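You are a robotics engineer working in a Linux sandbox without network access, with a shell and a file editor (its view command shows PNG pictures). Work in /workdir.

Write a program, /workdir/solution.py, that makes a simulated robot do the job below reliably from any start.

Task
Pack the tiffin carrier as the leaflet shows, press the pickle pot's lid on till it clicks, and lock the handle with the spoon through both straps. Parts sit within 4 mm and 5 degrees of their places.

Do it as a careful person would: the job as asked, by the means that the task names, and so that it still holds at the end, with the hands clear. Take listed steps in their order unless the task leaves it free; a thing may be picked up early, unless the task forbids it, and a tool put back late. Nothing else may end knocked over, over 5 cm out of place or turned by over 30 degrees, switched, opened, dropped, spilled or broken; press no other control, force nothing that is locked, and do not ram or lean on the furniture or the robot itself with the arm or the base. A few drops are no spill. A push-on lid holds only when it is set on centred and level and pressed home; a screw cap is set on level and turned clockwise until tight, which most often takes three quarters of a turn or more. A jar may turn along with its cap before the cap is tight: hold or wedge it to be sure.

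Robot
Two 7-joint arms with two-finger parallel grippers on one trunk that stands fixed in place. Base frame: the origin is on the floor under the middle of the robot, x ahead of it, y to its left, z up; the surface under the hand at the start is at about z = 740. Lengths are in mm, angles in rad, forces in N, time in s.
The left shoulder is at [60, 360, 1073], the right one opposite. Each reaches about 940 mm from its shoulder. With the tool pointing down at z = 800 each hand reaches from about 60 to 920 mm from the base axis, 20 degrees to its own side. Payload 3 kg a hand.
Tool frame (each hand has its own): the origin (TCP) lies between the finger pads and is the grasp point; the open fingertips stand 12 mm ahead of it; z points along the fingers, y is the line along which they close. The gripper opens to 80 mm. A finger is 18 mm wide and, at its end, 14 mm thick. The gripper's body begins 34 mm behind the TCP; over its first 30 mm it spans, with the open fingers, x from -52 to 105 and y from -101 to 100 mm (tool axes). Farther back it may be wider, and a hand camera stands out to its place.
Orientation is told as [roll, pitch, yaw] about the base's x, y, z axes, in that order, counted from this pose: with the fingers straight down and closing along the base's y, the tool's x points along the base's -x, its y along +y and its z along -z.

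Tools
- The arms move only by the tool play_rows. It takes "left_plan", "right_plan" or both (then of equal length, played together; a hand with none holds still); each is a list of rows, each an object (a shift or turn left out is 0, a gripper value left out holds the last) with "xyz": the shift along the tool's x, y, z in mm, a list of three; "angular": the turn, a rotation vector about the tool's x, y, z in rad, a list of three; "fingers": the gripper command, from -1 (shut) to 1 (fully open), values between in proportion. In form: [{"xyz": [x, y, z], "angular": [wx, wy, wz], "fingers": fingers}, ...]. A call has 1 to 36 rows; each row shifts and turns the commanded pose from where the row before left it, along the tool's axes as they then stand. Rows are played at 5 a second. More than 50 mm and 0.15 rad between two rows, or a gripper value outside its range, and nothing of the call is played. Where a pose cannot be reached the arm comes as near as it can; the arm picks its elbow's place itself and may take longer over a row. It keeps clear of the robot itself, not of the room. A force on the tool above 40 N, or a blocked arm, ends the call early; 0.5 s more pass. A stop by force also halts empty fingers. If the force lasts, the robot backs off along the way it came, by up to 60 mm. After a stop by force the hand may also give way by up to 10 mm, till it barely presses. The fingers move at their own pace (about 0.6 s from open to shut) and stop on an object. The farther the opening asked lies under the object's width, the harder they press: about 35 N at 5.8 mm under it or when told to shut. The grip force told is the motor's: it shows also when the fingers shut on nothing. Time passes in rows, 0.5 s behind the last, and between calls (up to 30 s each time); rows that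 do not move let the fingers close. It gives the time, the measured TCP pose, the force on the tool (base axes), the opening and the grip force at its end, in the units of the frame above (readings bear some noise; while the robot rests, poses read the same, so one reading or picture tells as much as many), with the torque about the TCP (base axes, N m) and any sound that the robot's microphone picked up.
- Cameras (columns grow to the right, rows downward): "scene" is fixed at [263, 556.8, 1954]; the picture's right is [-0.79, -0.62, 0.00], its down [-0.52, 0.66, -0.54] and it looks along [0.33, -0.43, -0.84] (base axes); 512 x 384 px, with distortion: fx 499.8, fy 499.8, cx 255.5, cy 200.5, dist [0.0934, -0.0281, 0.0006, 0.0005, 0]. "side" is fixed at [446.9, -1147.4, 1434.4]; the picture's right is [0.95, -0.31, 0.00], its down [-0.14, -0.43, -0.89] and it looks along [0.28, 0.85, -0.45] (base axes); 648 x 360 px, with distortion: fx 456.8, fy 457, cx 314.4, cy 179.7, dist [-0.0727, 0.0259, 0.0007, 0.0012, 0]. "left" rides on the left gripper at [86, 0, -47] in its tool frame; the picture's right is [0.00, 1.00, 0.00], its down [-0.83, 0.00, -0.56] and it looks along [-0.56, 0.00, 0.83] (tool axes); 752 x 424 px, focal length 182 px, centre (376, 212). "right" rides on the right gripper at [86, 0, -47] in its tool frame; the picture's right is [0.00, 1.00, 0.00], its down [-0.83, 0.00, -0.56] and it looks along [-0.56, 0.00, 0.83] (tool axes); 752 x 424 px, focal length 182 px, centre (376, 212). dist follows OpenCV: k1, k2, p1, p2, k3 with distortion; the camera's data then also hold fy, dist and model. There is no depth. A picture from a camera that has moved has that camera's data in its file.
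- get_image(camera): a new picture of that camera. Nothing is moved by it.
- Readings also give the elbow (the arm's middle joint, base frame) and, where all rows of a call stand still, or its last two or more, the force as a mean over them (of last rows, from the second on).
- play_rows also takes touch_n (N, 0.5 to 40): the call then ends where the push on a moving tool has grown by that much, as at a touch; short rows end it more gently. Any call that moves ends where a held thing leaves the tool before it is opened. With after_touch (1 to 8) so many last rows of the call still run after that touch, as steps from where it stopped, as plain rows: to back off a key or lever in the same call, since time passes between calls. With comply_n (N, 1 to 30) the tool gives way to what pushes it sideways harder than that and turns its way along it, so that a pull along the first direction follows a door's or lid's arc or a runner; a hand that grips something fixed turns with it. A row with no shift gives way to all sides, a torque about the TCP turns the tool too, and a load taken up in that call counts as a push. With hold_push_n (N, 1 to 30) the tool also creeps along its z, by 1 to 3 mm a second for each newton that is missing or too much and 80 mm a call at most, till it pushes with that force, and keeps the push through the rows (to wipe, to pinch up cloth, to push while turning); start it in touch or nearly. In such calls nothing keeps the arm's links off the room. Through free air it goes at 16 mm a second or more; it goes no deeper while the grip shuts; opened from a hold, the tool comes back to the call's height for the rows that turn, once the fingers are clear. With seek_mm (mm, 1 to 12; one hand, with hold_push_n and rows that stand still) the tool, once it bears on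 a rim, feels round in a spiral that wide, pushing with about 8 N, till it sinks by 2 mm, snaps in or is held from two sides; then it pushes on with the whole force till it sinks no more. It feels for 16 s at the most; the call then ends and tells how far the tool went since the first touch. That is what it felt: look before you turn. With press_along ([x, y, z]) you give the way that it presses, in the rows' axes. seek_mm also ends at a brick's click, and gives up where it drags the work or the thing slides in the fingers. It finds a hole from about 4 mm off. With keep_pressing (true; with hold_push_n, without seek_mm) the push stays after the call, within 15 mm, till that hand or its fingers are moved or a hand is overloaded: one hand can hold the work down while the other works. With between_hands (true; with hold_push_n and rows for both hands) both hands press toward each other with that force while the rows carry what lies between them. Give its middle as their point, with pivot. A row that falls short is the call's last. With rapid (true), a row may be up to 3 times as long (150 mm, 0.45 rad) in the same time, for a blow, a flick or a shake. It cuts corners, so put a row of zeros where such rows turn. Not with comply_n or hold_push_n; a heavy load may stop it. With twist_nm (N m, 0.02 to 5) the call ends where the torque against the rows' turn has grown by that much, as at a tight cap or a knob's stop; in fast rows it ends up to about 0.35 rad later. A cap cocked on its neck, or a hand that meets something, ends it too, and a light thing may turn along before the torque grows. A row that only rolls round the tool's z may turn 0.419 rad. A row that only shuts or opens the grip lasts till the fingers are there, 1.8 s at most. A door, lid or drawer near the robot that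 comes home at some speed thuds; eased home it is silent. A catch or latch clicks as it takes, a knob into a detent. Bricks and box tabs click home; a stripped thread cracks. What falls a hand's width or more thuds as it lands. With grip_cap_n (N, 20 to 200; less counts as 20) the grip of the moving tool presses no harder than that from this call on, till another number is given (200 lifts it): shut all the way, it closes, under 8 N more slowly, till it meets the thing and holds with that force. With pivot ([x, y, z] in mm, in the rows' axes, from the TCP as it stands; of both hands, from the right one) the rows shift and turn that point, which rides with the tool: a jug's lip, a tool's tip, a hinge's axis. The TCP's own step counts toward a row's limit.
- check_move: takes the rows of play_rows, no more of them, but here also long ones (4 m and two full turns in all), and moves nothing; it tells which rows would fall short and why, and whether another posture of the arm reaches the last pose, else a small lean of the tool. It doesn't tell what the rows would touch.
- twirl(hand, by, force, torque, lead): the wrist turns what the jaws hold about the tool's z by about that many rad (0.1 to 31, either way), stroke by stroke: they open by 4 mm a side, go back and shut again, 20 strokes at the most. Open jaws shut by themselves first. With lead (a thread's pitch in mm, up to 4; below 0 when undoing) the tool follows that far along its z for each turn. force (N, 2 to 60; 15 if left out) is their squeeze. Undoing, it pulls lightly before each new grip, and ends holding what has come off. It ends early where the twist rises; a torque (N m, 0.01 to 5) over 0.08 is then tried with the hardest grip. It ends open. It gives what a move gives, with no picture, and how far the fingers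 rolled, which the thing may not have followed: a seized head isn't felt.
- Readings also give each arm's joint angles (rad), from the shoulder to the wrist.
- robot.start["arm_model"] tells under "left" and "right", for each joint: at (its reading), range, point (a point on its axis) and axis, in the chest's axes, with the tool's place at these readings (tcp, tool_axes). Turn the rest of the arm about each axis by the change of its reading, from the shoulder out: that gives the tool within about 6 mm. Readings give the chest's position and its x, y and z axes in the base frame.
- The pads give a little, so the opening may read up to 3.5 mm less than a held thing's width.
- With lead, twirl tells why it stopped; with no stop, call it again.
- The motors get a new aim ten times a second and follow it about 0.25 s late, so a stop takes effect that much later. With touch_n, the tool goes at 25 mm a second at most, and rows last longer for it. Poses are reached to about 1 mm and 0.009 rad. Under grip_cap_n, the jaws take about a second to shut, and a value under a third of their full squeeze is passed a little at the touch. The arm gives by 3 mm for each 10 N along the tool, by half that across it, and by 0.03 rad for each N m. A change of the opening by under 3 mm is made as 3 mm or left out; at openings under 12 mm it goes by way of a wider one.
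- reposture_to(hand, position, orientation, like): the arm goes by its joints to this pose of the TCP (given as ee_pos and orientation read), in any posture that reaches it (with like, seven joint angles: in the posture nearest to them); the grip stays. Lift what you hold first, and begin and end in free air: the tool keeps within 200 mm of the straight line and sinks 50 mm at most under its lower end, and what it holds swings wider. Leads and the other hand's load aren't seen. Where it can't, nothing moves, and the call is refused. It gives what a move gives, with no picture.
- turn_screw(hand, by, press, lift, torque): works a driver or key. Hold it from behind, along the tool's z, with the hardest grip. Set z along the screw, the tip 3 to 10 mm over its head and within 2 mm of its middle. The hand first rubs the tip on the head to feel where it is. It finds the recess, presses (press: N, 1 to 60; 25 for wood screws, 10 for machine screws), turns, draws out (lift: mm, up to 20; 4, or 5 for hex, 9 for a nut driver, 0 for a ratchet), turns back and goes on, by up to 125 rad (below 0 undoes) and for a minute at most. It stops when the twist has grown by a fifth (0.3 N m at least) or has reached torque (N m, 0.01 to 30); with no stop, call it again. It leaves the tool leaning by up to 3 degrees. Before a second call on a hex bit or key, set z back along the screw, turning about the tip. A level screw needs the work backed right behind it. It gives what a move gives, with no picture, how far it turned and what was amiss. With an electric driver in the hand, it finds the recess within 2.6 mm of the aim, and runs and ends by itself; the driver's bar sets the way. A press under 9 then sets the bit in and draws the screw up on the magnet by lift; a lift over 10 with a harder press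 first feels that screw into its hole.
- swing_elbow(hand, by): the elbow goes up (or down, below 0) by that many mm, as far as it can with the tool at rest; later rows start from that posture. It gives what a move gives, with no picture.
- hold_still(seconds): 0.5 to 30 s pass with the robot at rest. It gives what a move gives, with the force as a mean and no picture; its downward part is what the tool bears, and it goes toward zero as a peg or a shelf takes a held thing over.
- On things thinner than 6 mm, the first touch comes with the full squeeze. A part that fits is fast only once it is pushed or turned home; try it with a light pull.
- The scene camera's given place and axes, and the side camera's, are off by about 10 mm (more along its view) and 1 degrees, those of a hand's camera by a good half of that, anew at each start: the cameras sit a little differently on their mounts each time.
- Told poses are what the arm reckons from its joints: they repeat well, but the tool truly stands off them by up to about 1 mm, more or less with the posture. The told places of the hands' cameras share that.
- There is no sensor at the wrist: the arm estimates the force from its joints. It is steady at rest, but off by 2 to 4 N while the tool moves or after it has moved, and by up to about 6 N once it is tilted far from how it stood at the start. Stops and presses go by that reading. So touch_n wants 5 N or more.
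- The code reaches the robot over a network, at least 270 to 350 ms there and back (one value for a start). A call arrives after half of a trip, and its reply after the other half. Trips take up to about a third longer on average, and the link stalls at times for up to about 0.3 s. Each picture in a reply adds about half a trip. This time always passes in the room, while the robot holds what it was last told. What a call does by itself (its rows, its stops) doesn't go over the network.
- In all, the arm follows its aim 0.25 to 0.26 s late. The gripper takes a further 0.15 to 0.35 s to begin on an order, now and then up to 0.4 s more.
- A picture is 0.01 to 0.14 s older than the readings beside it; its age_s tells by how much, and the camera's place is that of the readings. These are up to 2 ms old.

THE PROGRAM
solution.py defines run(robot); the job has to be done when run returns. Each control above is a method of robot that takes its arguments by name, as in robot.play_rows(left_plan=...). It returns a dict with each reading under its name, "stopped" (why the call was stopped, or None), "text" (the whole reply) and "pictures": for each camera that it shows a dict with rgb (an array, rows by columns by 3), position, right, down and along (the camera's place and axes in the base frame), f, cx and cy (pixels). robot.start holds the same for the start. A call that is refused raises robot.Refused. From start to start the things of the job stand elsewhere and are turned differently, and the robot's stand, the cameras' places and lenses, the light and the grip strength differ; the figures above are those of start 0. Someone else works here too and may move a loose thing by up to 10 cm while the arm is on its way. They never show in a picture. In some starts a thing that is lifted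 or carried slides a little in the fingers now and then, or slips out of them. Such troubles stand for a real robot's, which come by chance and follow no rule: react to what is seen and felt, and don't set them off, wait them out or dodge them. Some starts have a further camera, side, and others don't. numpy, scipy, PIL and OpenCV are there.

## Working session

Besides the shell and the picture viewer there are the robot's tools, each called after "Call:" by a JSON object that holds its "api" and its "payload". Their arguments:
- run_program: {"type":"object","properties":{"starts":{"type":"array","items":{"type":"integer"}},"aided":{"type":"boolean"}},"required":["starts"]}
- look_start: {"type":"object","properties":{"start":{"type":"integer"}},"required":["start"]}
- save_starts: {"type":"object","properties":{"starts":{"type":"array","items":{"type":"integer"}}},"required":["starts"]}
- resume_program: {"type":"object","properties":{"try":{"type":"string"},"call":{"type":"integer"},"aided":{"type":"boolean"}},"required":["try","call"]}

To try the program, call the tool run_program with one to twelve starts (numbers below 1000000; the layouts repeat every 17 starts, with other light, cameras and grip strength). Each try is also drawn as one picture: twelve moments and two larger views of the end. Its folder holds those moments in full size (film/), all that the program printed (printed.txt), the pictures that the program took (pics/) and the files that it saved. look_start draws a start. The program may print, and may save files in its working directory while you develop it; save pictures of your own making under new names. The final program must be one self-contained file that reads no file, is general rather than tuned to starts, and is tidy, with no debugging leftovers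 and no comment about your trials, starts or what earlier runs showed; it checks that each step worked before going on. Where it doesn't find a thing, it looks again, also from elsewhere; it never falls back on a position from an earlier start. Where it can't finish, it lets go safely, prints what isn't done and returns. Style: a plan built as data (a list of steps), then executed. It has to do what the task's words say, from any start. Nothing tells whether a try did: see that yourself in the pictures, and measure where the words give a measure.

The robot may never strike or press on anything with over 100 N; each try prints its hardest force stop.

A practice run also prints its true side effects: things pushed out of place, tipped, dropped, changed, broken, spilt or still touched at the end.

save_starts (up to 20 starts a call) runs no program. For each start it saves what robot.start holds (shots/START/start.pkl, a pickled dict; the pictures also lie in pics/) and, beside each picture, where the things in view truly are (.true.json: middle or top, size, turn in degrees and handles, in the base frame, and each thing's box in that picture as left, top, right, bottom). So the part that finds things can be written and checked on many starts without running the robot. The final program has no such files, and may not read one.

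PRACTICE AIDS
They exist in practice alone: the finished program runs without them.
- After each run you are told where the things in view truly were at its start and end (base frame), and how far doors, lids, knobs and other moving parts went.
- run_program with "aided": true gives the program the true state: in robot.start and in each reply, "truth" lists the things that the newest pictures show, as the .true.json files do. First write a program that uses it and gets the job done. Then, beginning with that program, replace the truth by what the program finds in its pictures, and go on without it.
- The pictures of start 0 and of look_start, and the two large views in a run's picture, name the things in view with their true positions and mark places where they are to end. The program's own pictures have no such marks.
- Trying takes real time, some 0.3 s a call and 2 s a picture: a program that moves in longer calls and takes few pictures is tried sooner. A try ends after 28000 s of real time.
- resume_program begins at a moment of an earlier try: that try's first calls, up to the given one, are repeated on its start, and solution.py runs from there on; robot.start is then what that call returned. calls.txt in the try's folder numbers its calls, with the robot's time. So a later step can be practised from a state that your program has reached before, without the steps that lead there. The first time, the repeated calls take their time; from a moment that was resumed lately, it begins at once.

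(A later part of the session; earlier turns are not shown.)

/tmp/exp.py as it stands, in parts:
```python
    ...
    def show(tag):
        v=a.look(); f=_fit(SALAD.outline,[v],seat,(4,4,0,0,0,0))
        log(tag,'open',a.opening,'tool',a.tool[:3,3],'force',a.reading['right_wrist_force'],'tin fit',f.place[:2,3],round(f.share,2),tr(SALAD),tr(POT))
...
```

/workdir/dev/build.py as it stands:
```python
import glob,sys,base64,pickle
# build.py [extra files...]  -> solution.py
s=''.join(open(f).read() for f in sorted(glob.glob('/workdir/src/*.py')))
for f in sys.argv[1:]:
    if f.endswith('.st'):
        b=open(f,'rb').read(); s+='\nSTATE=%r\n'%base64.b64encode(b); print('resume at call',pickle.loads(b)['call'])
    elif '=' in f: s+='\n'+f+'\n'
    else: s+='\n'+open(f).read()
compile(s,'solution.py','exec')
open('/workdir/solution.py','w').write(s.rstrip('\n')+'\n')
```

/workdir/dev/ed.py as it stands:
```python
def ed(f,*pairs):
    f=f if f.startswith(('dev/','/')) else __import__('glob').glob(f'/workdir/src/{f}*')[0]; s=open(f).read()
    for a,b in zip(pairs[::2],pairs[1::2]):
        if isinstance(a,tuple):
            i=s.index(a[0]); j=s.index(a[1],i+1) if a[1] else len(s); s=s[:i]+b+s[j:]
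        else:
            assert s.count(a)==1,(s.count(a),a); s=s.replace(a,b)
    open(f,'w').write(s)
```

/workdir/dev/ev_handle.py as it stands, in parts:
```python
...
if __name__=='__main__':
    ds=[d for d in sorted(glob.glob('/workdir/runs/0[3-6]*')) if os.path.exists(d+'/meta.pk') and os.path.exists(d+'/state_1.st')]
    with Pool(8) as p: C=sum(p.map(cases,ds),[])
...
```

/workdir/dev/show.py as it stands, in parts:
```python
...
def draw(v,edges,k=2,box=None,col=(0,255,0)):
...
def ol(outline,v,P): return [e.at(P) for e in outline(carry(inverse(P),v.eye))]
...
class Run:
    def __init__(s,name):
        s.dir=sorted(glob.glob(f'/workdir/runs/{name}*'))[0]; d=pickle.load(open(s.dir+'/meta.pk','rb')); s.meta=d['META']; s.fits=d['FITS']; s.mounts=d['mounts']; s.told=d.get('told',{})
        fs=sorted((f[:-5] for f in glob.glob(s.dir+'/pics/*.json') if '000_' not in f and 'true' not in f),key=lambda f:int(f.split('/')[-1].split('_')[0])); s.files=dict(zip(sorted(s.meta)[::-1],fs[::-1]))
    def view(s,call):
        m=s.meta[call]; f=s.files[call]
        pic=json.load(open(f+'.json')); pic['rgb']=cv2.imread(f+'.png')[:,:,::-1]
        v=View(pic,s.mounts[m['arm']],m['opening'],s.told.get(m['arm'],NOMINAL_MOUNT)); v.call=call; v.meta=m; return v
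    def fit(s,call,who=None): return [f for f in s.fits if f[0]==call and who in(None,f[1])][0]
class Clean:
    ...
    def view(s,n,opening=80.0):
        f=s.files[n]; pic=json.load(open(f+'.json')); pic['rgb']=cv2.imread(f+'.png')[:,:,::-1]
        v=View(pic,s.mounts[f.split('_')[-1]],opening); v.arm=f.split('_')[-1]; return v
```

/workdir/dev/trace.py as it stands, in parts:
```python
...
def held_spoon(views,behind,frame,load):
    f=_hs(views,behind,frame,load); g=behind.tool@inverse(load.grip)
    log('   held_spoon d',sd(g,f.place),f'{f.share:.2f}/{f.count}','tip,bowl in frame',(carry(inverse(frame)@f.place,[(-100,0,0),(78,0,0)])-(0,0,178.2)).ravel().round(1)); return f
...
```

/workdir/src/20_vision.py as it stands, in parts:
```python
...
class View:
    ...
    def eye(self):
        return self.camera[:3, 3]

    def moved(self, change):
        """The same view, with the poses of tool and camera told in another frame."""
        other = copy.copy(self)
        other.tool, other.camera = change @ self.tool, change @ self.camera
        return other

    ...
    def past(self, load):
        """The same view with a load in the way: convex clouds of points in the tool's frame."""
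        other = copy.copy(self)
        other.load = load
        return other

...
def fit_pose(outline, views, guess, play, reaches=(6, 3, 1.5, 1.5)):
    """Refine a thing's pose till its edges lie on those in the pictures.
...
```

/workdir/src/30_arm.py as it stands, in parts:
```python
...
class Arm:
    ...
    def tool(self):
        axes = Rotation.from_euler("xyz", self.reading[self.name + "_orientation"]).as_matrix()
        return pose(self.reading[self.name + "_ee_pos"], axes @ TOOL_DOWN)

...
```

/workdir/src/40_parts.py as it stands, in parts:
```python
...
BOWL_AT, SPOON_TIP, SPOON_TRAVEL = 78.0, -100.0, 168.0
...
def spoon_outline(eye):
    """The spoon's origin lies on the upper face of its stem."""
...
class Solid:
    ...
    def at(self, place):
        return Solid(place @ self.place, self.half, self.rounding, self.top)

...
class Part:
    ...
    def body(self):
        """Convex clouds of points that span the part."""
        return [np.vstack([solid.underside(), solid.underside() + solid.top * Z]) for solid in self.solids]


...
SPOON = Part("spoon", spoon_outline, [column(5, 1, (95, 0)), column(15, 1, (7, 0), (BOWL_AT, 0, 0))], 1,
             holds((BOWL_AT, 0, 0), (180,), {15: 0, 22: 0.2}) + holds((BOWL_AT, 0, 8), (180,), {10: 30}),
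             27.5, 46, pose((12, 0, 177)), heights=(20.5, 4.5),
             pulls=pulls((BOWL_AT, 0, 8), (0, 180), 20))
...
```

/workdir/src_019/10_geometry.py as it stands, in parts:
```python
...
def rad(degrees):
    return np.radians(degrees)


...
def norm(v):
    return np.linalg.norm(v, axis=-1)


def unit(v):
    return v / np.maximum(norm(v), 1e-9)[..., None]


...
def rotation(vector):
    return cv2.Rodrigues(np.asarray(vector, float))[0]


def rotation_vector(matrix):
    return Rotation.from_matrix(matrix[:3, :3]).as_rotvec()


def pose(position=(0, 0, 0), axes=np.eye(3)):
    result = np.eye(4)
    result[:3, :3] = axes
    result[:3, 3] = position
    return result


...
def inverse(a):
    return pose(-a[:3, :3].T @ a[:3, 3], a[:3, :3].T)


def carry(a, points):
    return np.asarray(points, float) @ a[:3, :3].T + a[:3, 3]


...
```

```bash
cd /workdir && sed -n '/===== 9/,/===== 10/p' runs/066_start600011/log.txt | grep -v gauge | cut -c1-200
```

```text
[295 521s] ===== 9 slip the handle over both straps
[295 521s] TAKE handle right lean -0.0 cost 3.0 to [759.7  -2.  910. ] y90.8 t0.0
[298 528s]    take handle d [-0.4 -0.   1.6] [0.  0.  0.2] 0.88/196 [ 652.3 -475.4  741.6] y-2.5 t0.0 TRUE [653, -474, 765] z740 y177 t0
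[300 530s]    take handle d [0.2 0.3 1.3] [0. 0. 0.] 0.80/329 [ 652.5 -475.1  741.3] y-2.4 t0.0 TRUE [653, -474, 765] z740 y177 t0
[302 534s]    take handle d [0.2 0.2 1.2] [ 0.   0.  -0.1] 0.72/418 [ 652.6 -475.   741.2] y-2.5 t0.0 TRUE [653, -474, 765] z740 y177 t0
[306 538s]    held [-0.4  1.   1.8] [-0.4  0.2  0.2] 0.88/120 disp2.3 o16.0 at [ 652.9 -475.3  754.2] y-2.7 t0.2 TRUE [652, -473, 780] z755 y177 t1
[308 545s]    held [-12.5  -0.3  -1.8] [-0.9 17.8 -4. ] 0.19/29 disp29.2 o15.2 at [690.   -3.4 930.8] y90.6 t0.1 TRUE [696, -25, 940] z912 y-90 t8
[308 545s] TROUBLE the handle hangs askew in the fingers
[311 553s]    held [-9.4 -3.7 -6.4] [-1.4  4.9  0.5] 0.44/62 disp16.5 o15.2 at [ 655.7 -475.2  754.9] y-2.1 t0.1 TRUE [633, -477, 765] z740 y178 t0
[312 556s]    STOP stopped in row 4 (right hand): the force on the tool changed by as muc [417.0, 448.8, 1081.4] [657.8, -474.3, 791.0]
[313 558s]    STOP stopped in row 4 (right hand): the force on the tool changed by as muc [417.0, 448.8, 1081.4] [656.7, -474.0, 790.9]
[317 562s]    locate handle d [-1.5 -0.8  0.6] [ 0.6  0.2 -0.8] 0.53/97 [ 651.1 -475.7  740.6] y-3.3 t0.7 TRUE [634, -474, 765] z740 y176 t0
[321 566s]    locate handle d [-2.4 -0.9  0.4] [ 0.5  0.6 -0.8] 0.51/296 [ 650.2 -475.8  740.4] y-3.3 t0.8 TRUE [634, -474, 765] z740 y176 t0
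[323 569s] TAKE handle right lean -0.0 cost 3.0 to [759.7  -2.  910. ] y90.8 t0.0
[326 572s]    take handle d [-2.7 -0.5  1.4] [ 0.   0.  -0.2] 0.65/150 [ 647.5 -476.1  741.4] y-3.6 t0.0 TRUE [634, -474, 765] z740 y176 t0
[326 572s]      confirms 0.64/148
[328 574s]    take handle d [0.3 0.2 0.9] [0.  0.  0.1] 0.65/271 [ 647.8 -475.9  740.9] y-3.4 t0.0 TRUE [634, -474, 765] z740 y176 t0
[328 574s]      confirms 0.57/110
[330 578s]    take handle d [0.4 0.1 1.2] [0. 0. 0.] 0.58/342 [ 648.2 -475.8  741.2] y-3.4 t0.0 TRUE [634, -474, 765] z740 y176 t0
[330 578s]      confirms 0.54/95
[334 583s]    held [-14.    0.8   1.3] [-0.5  0.4  0.1] 0.92/122 disp14.1 o16.0 at [ 648.  -476.2  754.5] y-3.5 t0.1 TRUE [634, -473, 780] z754 y176 t1
[334 583s] TROUBLE the handle has slid in the fingers
[337 586s]    held [0.  0.1 0.2] [-0.1 -0.2  0.1] 0.92/123 disp0.5 o16.0 at [ 647.7 -475.5  753.8] y-3.4 t0.6 TRUE [648, -474, 778] z753 y176 t1
[339 591s]    STOP stopped in row 10 (right hand): the force on the tool changed by as mu [417.0, 448.8, 1081.4] [663.4, -477.2, 777.6]
[343 595s]    locate handle d [0.8 0.3 1.2] [ 0.2  0.2 -0.2] 0.89/154 [ 649.  -475.6  741.2] y-3.7 t0.3 TRUE [649, -475, 765] z740 y176 t0
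[347 599s]    locate handle d [0.8 0.3 1.4] [ 0.2  0.2 -0.2] 0.81/475 [ 649.1 -475.5  741.4] y-3.7 t0.3 TRUE [649, -475, 765] z740 y176 t0
[349 603s] TAKE handle right lean -0.0 cost 3.0 to [759.7  -2.  910. ] y90.8 t0.0
[352 606s]    take handle d [-0.3 -0.2  1.2] [-0.1  1.1 -0.1] 0.94/205 [ 648.8 -475.7  741.2] y-3.8 t1.1 TRUE [649, -475, 765] z740 y176 t0
[354 608s]    take handle d [0.4 0.3 1. ] [ 0.3 -0.7  0.1] 0.79/318 [ 649.2 -475.5  741. ] y-3.7 t0.4 TRUE [649, -475, 765] z740 y176 t0
[356 611s]    take handle d [0.1 0.  1.2] [-0.1 -0.2  0. ] 0.80/455 [ 649.4 -475.4  741.2] y-3.7 t0.2 TRUE [649, -475, 765] z740 y176 t0
[360 616s]    held [0.1 1.3 0.6] [ 0.4 -0.3  0.2] 0.84/113 disp1.9 o16.0 at [ 649.1 -475.8  754.1] y-3.6 t0.6 TRUE [649, -474, 779] z754 y176 t0
[362 623s]    held [ 0.1  0.1 -0.2] [0.1 0.1 0. ] 0.87/113 disp0.4 o16.0 at [691.5  -3.4 930.7] y90.8 t0.3 TRUE [691, -3, 955] z929 y-89 t0
[364 625s]    held [-0.   0.  -0.1] [0.1 0.1 0.1] 0.69/85 disp0.3 o16.0 at [759.6  -1.8 946.3] y90.8 t0.1 TRUE [760, -1, 970] z945 y-89 t0
[366 628s]    held [-0.  0. -0.] [0.1 0.  0.1] 0.69/85 disp0.2 o16.0 at [759.5  -2.1 940.6] y90.3 t0.2 TRUE [760, -2, 965] z939 y-90 t0
[368 630s]    held [ 0.  -0.1 -0.2] [-0.1  0.1  0.1] 0.73/92 disp0.3 o16.0 at [759.7  -2.1 929.1] y90.3 t0.2 TRUE [760, -2, 953] z928 y-90 t0
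[370 633s]    held [-0.  -0.3 -0.2] [-0.3  0.1 -0. ] 0.71/88 disp0.6 o16.0 at [759.3  -1.2 918.9] y90.3 t0.5 TRUE [759, -1, 943] z917 y-90 t1
[371 638s]    STOP stopped in row 13 (right hand): the force on the tool changed by as mu [417.1, 448.8, 1081.4] [761.8, -1.1, 948.6]
[375 642s]    locate handle d [ 0.5 -0.4  0.6] [-0.7  0.4  0.1] 0.68/70 [760.   -1.4 910.6] y90.5 t0.8 TRUE [760, -1, 935] z910 y-89 t0
[379 646s]    locate handle d [ 0.4 -0.1  0.9] [-0.4  0.4  0.2] 0.59/197 [759.7  -1.6 910.9] y90.7 t0.6 TRUE [760, -1, 935] z910 y-89 t0
[379 646s] ===== 10 lock the handle with the spoon through both straps
```

```bash
cd /workdir && grep -n "def held_spoon" -A32 src/45_finding.py; grep -n "def held_pose" -A26 src/45_finding.py; cat > /tmp/v.py <<'E'
exec(open('/workdir/dev/show.py').read())
R=Run('066_start600003')
print([(c,R.meta[c]['arm']) for c in sorted(R.meta) if 362<=c<=404])
ims=[]
for c in (364,366,373,403):
    v=R.view(c); P=v.tool@inverse(v.meta['load'][1])
    ims.append(draw(v,ol(SPOON.outline,v,P),k=2,box=(176,20,576,380)))
for c in (370,372,400,402):
    v=R.view(c); h=R.view(373 if c<380 else 403); P=h.tool@inverse(h.meta['load'][1])
    ims.append(draw(v,ol(SPOON.outline,v,P),k=2,box=(176,20,576,380)))
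cv2.imwrite('/workdir/view/a.png',cv2.resize(np.vstack([np.hstack(ims[i:i+4]) for i in (0,4)]),None,fx=.62,fy=.62,interpolation=cv2.INTER_AREA))
E
python3 /tmp/v.py
```

```text
155:def held_spoon(side_views, behind, frame, load):
156-    """The fit of the held spoon, from the side and from the holding hand behind it.
157-
158-    The two arms reckon their poses a little differently, so the view from behind is first matched to the straps.
159-    The bowl lies midway between the fingers, and the stem may have swung about it.
160-    """
161-    def outline(eye):
162-        return [edges.at(pose(-BOWL_AT * X)) for edges in spoon_outline(eye + BOWL_AT * X)]
163-
164-    seen = fit_pose(spoon_outline, side_views, behind.tool @ inverse(load.grip), (3, 3, 3, 0.02, 0.06, 0.04))
165-    straps = fit_pose(straps_outline, [behind], frame, (0, 3, 3, 0, 0, 0), (3, 2, 1.5))
166-    behind = behind.past([]).moved(frame @ inverse(straps.place) if straps.share > 0.5 else np.eye(4))
167-    gripped = behind.tool @ inverse(load.hold.grip)
168-    tip, bowl = carry(inverse(gripped) @ seen.place, [SPOON_TIP * X, BOWL_AT * X])
169-    starts = [gripped @ pose(at, rotation(np.cross(X, unit(at - tip)))) for at in (BOWL_AT * X, bowl * (1, 0, 1))]
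170-    best = max((fit_pose(outline, side_views + [behind], start, (3, 0, 3, 0.02, 0.06, 0.04), (4, 2, 1.5))
171-                for start in starts), key=lambda fit: fit.share)
172-    return replace(best, place=best.place @ pose(-BOWL_AT * X))
173-
174-
175-def displacement(part, one, other):
176-    """By how much a part's farthest point lies apart in two poses."""
177-    points = np.vstack(part.body())
178-    return norm(carry(one, points) - carry(other, points)).max()
179-
180-
140:def held_pose(part, view, before):
141-    """The fit of a held part in the tool's frame.  It may have slid along the pads or turned between them."""
142-    def fit(guess, *reaches):
143-        play = (1.5, 1.5, 1.5, 0.03, 0.03, 0 if part.turns == ROUND else 0.03)
144-        return fit_pose(part.outline, [view.moved(inverse(view.tool))], guess, play, (*reaches, 6, 3, 1.5, 1.5))
145-
146-    still = fit(before)
147-    if still.share > 0.8:
148-        return still
149-    slides = [fit(pose(shift, rotation(rad(turn) * Y)) @ before, 20, 12)
150-              for turn in (-24, -16, -8, 0, 8, 16, 24) for shift in (0 * Z, 6 * Z, 6 * X, -6 * X)]
151-    best = max(slides, key=lambda slide: slide.count)
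152-    return best if best.count > 1.2 * still.count + 5 and best.share > still.share + 0.1 else still
153-
154-
155-def held_spoon(side_views, behind, frame, load):
156-    """The fit of the held spoon, from the side and from the holding hand behind it.
157-
158-    The two arms reckon their poses a little differently, so the view from behind is first matched to the straps.
159-    The bowl lies midway between the fingers, and the stem may have swung about it.
160-    """
161-    def outline(eye):
162-        return [edges.at(pose(-BOWL_AT * X)) for edges in spoon_outline(eye + BOWL_AT * X)]
163-
164-    seen = fit_pose(spoon_outline, side_views, behind.tool @ inverse(load.grip), (3, 3, 3, 0.02, 0.06, 0.04))
165-    straps = fit_pose(straps_outline, [behind], frame, (0, 3, 3, 0, 0, 0), (3, 2, 1.5))
166-    behind = behind.past([]).moved(frame @ inverse(straps.place) if straps.share > 0.5 else np.eye(4))
[(364, 'right'), (366, 'right'), (370, 'left'), (372, 'left'), (373, 'right'), (376, 'left'), (378, 'left'), (379, 'right'), (382, 'left'), (384, 'left'), (385, 'right'), (388, 'left'), (390, 'left'), (391, 'right'), (394, 'left'), (396, 'left'), (397, 'right'), (400, 'left'), (402, 'left'), (403, 'right')]
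```

View /workdir/view/a.png

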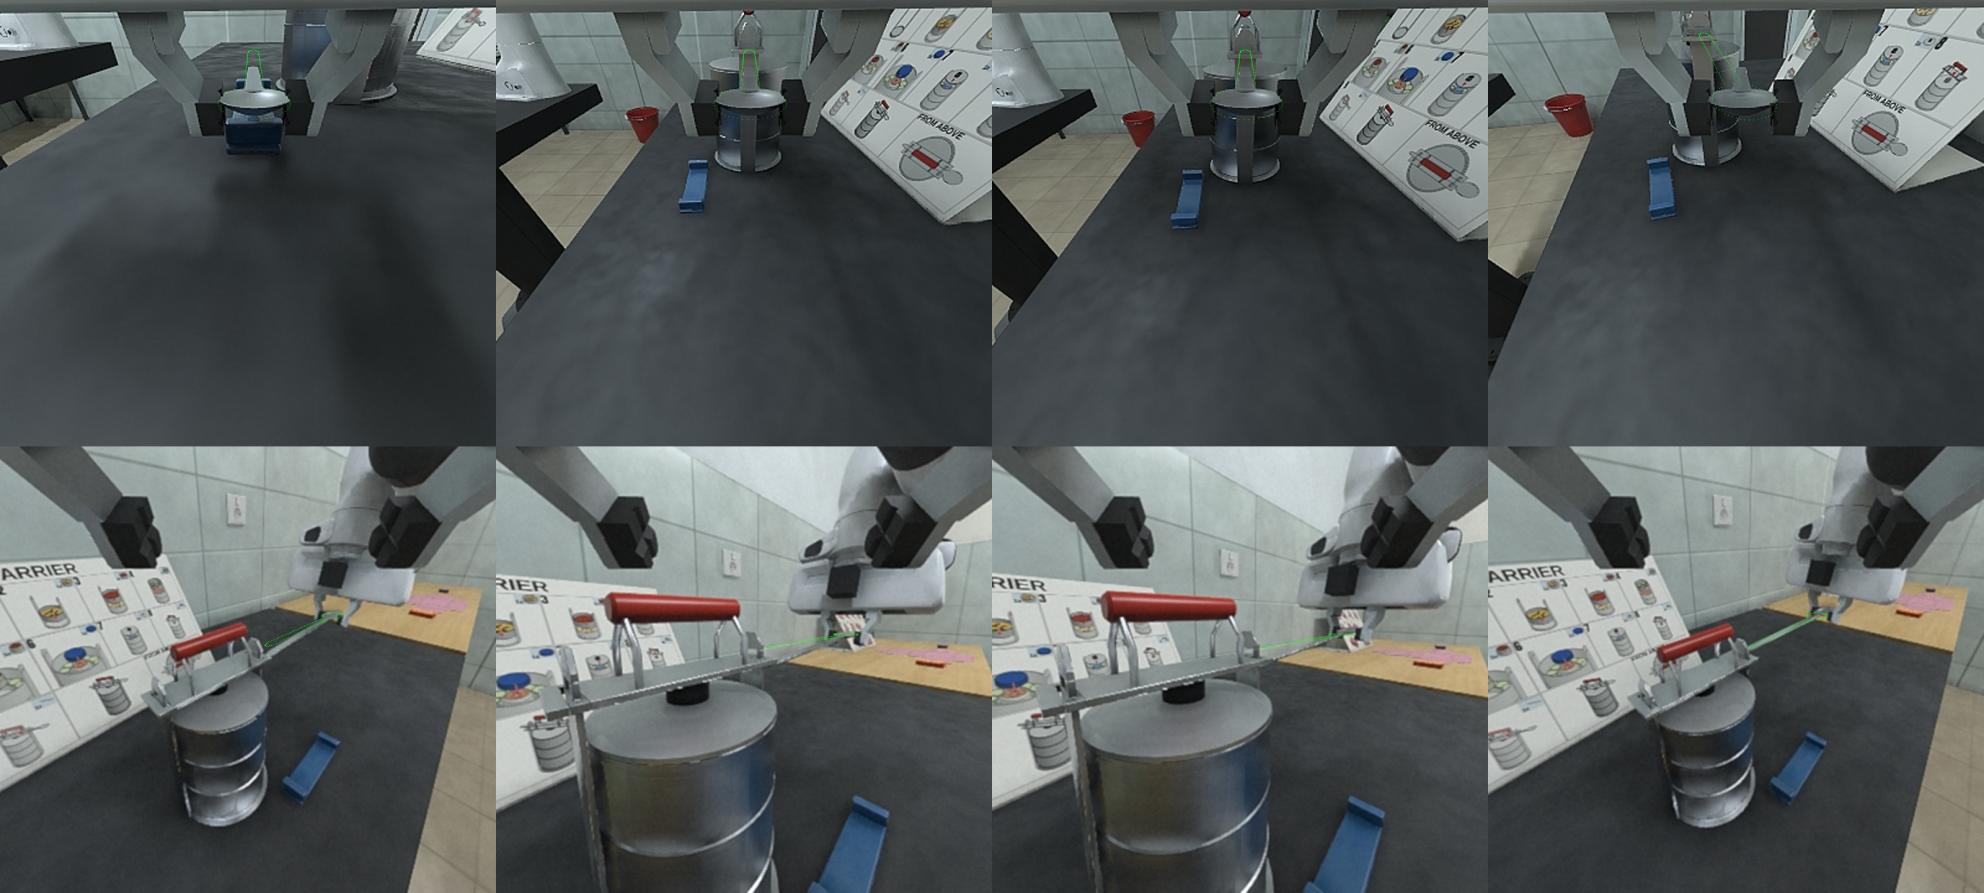

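```bash
cd /workdir && cat > dev/ev_spoon.py <<'E'
exec(open('/workdir/dev/show.py').read())
import os,types
np.set_printoptions(precision=1,suppress=True,linewidth=200)
def held_spoon2(side_views, behind, frame, load):
    def outline(eye):
        return [edges.at(pose(-BOWL_AT * X)) for edges in spoon_outline(eye + BOWL_AT * X)]
    seen = fit_pose(spoon_outline, side_views, behind.tool @ inverse(load.grip), (3, 3, 3, 0.02, 0.06, 0.04))
    straps = fit_pose(straps_outline, [behind], frame, (0, 3, 3, 0, 0, 0), (3, 2, 1.5))
    behind = behind.past([]).moved(frame @ inverse(straps.place) if straps.share > 0.5 else np.eye(4))
    gripped = behind.tool @ inverse(load.hold.grip)
    tip, bowl = carry(inverse(gripped) @ seen.place, [SPOON_TIP * X, BOWL_AT * X])
    starts = [gripped @ pose(at, rotation(np.cross(X, unit(at - tip)))) for at in (BOWL_AT * X, bowl * (1, 0, 1))]
    starts += [gripped @ pose(BOWL_AT * X, rotation(rad(pitch) * Y)) for pitch in range(-12, 7, 3)]
    fits=[fit_pose(outline, side_views + [behind], start, (3, 0, 3, 0.02, 0.06, 0.04), (4, 2, 1.5)) for start in starts]
    best = max(fits, key=lambda fit: fit.share)
    return replace(best, place=best.place @ pose(-BOWL_AT * X)),gripped,fits.index(best)
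n=0
for d in sorted(glob.glob('/workdir/runs/0[4-6]*')):
    if not os.path.exists(d+'/meta.pk') or not os.path.exists(d+'/state_1.st'): continue
    R=Run(d.split('/')[-1]); F=[f for f in R.fits if f[1]=='held_spoon']
    for a,b in zip(F[::2],F[1::2]):
        try: side=[R.view(c) for c in a[2]]; behind=R.view(b[2][0])
        except Exception: continue
        ks=[c for c in sorted(R.meta) if c<=a[0]]
        while R.meta[ks[-2]]['load'] and R.meta[ks[-2]]['load'][0]=='spoon': ks.pop()
        load=types.SimpleNamespace(grip=behind.meta['load'][1],hold=types.SimpleNamespace(grip=R.meta[ks[-1]]['load'][1]))
        behind=behind.past([carry(inverse(load.grip),c) for c in SPOON.body()])
        o=held_spoon(side,behind,b[3],load); t=time.process_time(); w,g,k=held_spoon2(side,behind,b[3],load); t=time.process_time()-t
        dd=carry(inverse(o.place)@w.place,[SPOON_TIP*X])[0]-SPOON_TIP*X; n+=1
        if norm(dd)>.6 or o.share<.6: print(d.split('/')[-1],a[0],f'{o.share:.2f}->{w.share:.2f}',k,'tip',dd,'turn',np.degrees(rotation_vector(inverse(g)@w.place)),'bowl',carry(inverse(g)@w.place,[BOWL_AT*X])[0]-BOWL_AT*X,f'{t:.1f}s',flush=True)
print(n)
E
python3 dev/ev_spoon.py
```

```text
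Traceback (most recent call last):
  File "/workdir/dev/ev_spoon.py", line 28, in <module>
    o=held_spoon(side,behind,b[3],load); t=time.process_time(); w,g,k=held_spoon2(side,behind,b[3],load); t=time.process_time()-t
                                                                      ~~~~~~~~~~~^^^^^^^^^^^^^^^^^^^^^^^
  File "/workdir/dev/ev_spoon.py", line 16, in held_spoon2
    return replace(best, place=best.place @ pose(-BOWL_AT * X)),gripped,fits.index(best)
                                                                        ~~~~~~~~~~^^^^^^
  File "<string>", line 13, in __eq__
ValueError: The truth value of an array with more than one element is ambiguous. Use a.any() or a.all()
```

```bash
cd /workdir && sed -i 's/fits.index(best)/int(np.argmax([f.share for f in fits]))/' dev/ev_spoon.py && python3 dev/ev_spoon.py
```

```text
059_start400006 417 0.58->0.59 5 tip [ 0.  -0.5  0.1] turn [ 0.  -0.5 -0.1] bowl [-1.1 -0.1 -3.1] 0.2s
060_start400006 404 0.59->0.60 6 tip [-0.1 -0.   0. ] turn [ 0.2 -0.1 -0.4] bowl [-1.9 -0.  -2.2] 0.2s
060_start400006 410 0.58->0.58 1 tip [-0. -0. -0.] turn [ 0.2 -0.1 -0.5] bowl [-1.1 -0.  -2.5] 0.1s
060_start400014 361 0.71->0.73 6 tip [ 0.4 -0.5  0.6] turn [ 0.8 -0.7 -0.2] bowl [ 0.3  0.  -0. ] 0.2s
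060_start400021 402 0.49->0.52 7 tip [-0.2  0.4  0.1] turn [ 0.3  0.1 -0.2] bowl [-0.   0.   0.3] 0.1s
066_start600003 373 0.51->0.76 4 tip [  8.2  21.1 -20.1] turn [ 0.2 -5.2  0.1] bowl [-0.1  0.   1.8] 0.2s
066_start600003 379 0.47->0.53 5 tip [  8.5  33.3 -23.9] turn [ 0.3 -4.8 -0. ] bowl [ 1.5 -0.   1.6] 0.2s
066_start600003 385 0.49->0.65 5 tip [ 14.6  34.8 -24.5] turn [ 0.9 -4.3  0.1] bowl [ 0.1 -0.   0.1] 0.2s
066_start600003 391 0.48->0.69 3 tip [ 22.4  38.7 -29.3] turn [-0.1 -5.6  0. ] bowl [0.3 0.  1.7] 0.2s
066_start600003 397 0.53->0.64 4 tip [ 22.2  35.1 -27.6] turn [ 0.2 -5.2  0.3] bowl [-0.9 -0.   1.5] 0.2s
066_start600003 403 0.49->0.64 5 tip [  7.7  34.8 -26.6] turn [ 0.6 -4.7  0.1] bowl [1.7 0.  0.4] 0.2s
066_start600005 339 0.66->0.67 6 tip [-0.1 -0.7  0.4] turn [ 0.3 -0.2 -0. ] bowl [-2.6 -0.  -0.1] 0.2s
066_start600007 328 0.56->0.57 6 tip [-0.1  0.   0. ] turn [ 0.7 -0.2 -0.2] bowl [-0.9 -0.   0.1] 0.2s
066_start600007 336 0.51->0.55 7 tip [-0.2  0.7  0.1] turn [ 0.4 -0.1 -0.3] bowl [-1.1 -0.   0.1] 0.2s
066_start600009 389 0.54->0.54 6 tip [-0. -0.  0.] turn [ 0.6 -0.5  0.2] bowl [-2.3  0.  -0.3] 0.2s
066_start600009 397 0.55->0.56 5 tip [ 0. -0. -0.] turn [ 0.6 -0.7  0. ] bowl [-1.6  0.  -0.1] 0.2s
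066_start600011 399 0.57->0.57 1 tip [ 0. -0.  0.] turn [ 0.3 -2.6  0.5] bowl [-1.2 -0.  -2.3] 0.2s
066_start600011 405 0.53->0.53 1 tip [ 0. -0.  0.] turn [ 0.9 -2.7 -0. ] bowl [-0.9 -0.  -2.1] 0.2s
65
```

```bash
cd /workdir && python3 - <<'E'
exec(open('dev/ed.py').read())
ed('45','''    The bowl lies midway between the fingers, and the stem may have swung about it.
''','''    The bowl lies midway between the fingers, and the stem may have swung or drooped about it.
''','''    best = max((fit_pose(outline, side_views + [behind], start,''','''    starts += [gripped @ pose(BOWL_AT * X, rotation(rad(pitch) * Y)) for pitch in range(-12, 7, 3)]
    best = max((fit_pose(outline, side_views + [behind], start,''')
E
python3 dev/build.py dev/trace_quiet.py runs/066_start600003/state_10.st
```

```text
resume at call 353
```

Call:
{"api": "resume_program", "payload": {"try": "066_start600003", "call": 353, "aided": true}}

```text
start 600003: the program ran to its end; ended at 698 s after 68 calls; force stops 0; side effects: none; picture: runs/067_start600003/film.png
truly, at the start (base frame, mm): tiffin frame middle [775.0, -163.0, 837.0], turned -8.0 degrees; chicken rice tin middle [652.0, 23.0, 766.0], turned -63.0 degrees; curry tin middle [843.0, -380.0, 766.0], turned 13.0 degrees; salad tin middle [825.0, 30.0, 766.0], turned 60.0 degrees; pickle pot middle [604.0, 157.0, 754.0], turned -136.0 degrees; tiffin lid middle [670.0, -384.0, 754.0], turned -12.0 degrees; tiffin handle middle [648.0, -578.0, 765.0], turned 160.0 degrees; tiffin spoon middle [655.0, -192.0, 759.0], turned -87.0 degrees; pickle pot lid middle [685.0, 263.0, 746.0], turned 37.0 degrees; spoon rest middle [655.0, -192.0, 749.0], turned -87.0 degrees
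truly, at the end (base frame, mm): tiffin frame middle [737.0, -91.0, 837.0], turned -91.0 degrees; chicken rice tin middle [736.0, -90.0, 770.0], turned -13.0 degrees; curry tin middle [737.0, -90.0, 816.0], turned 73.0 degrees; salad tin middle [736.0, -90.0, 862.0], turned 50.0 degrees; pickle pot middle [736.0, -91.0, 860.0], turned -128.0 degrees; tiffin lid middle [737.0, -90.0, 896.0], turned 46.0 degrees; tiffin handle middle [736.0, -90.0, 935.0], turned -91.0 degrees; tiffin spoon middle [736.0, -103.0, 915.0], turned -91.0 degrees; pickle pot lid middle [736.0, -91.0, 872.0], turned -14.0 degrees
done
```

```bash
cd /workdir && python3 dev/build.py; grep -v "watch\|held_spoon s\|take " runs/067_start600003/log.txt | cut -c1-170
```

```text
[353 0s] ===== 10 lock the handle with the spoon through both straps
[353 0s] TAKE spoon right lean 15.0 cost 10.1 to [ 736.1 -102.3  917. ] y-90.7 t0.0
[366 623s]    gauge outline d [ 0.9 -0.7  0.7] [0.  0.  0.2] 0.75/151 [735.5 -91.1 740.7] y-90.5 t0.0 TRUE [737, -91, 837] z740 y-91 t0
[366 623s]    gauge outline d [ 0.2 -0.1  0. ] [0.  0.  0.1] 0.94/101 [735.4 -91.3 740.7] y-90.4 t0.0 TRUE [737, -91, 837] z740 y-91 t0
[373 634s]    held_spoon d [-0.6  0.7 -6.5] [ 0.3 -4.9  0.1] 0.73/325 tip,bowl in frame [ 79.6  -0.2 -13.9 257.    0.8   1.2]
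[379 640s]    held_spoon d [ 2.2 -0.4 -0. ] [-0.3 -0.1  0.1] 0.73/324 tip,bowl in frame [ 81.9   0.5   0.3 259.9   1.1   0.3]
[385 647s]    held_spoon d [-0.1  0.2  0.1] [ 0.3 -0.1 -0. ] 0.75/330 tip,bowl in frame [ 80.   -0.5  -0.1 258.   -0.3   0.2]
[385 647s]    carrier head d [-0.1 -0.   0. ] [0. 0. 0.] 0.53/239 [736.2 -91.4 739.4] y-90.6 t0.0 
[388 651s]    carrier head d [-0.1 -0.   0. ] [0. 0. 0.] 0.55/242 [736.2 -91.4 739.4] y-90.6 t0.0 
[391 654s]    carrier head d [0. 0. 0.] [0. 0. 0.] 0.54/247 [736.2 -91.5 739.4] y-90.6 t0.0 
[394 657s]    carrier head d [0. 0. 0.] [0. 0. 0.] 0.54/244 [736.2 -91.5 739.4] y-90.6 t0.0 
[397 661s]    carrier head d [0. 0. 0.] [0. 0. 0.] 0.55/248 [736.2 -91.5 739.4] y-90.6 t0.0 
[400 666s]    carrier head d [-0.1  0.   0. ] [0. 0. 0.] 0.53/239 [736.2 -91.3 739.4] y-90.6 t0.0 
[403 671s]    carrier head d [0.1 0.  0. ] [0. 0. 0.] 0.50/225 [736.2 -91.6 739.4] y-90.6 t0.0 
[406 674s]    carrier head d [ 0.1 -0.   0. ] [0. 0. 0.] 0.53/248 [736.2 -91.6 739.4] y-90.6 t0.0 
[409 677s]    carrier head d [-0.1  0.   0. ] [0. 0. 0.] 0.53/238 [736.2 -91.4 739.4] y-90.6 t0.0 
[412 680s]    carrier head d [-0. -0.  0.] [0. 0. 0.] 0.55/242 [736.2 -91.5 739.4] y-90.6 t0.0 
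[416 690s] ===== 11 see that the spoon lies in its place
[420 692s]    settle head d [-1.2  0.1  0.6] [ 0.   0.  -0.1] 0.56/580 [735.6 -90.2 740.6] y-90.6 t0.0 TRUE [736, -103, 915] z912 y-91 t0
[420 692s]    settle bowl d [ 0.8 -0.6 -0.3] [0. 0. 0.] 0.89/78 [ 734.8 -103.   917.3] y-90.6 t0.0 TRUE [736, -103, 915] z912 y-91 t0
[421 697s] DONE
```

```bash
cd /workdir && python3 dev/build.py && cp solution.py dev/clean_068.py && awk 'length>120' solution.py; grep -n "truth\|open(\|pickle\.\|import " solution.py
```

```text
8:import contextlib
9:import copy
10:import itertools
11:from dataclasses import dataclass, field, replace
13:import cv2
14:import numpy as np
15:from scipy.optimize import least_squares
16:from scipy.spatial.transform import Rotation
```

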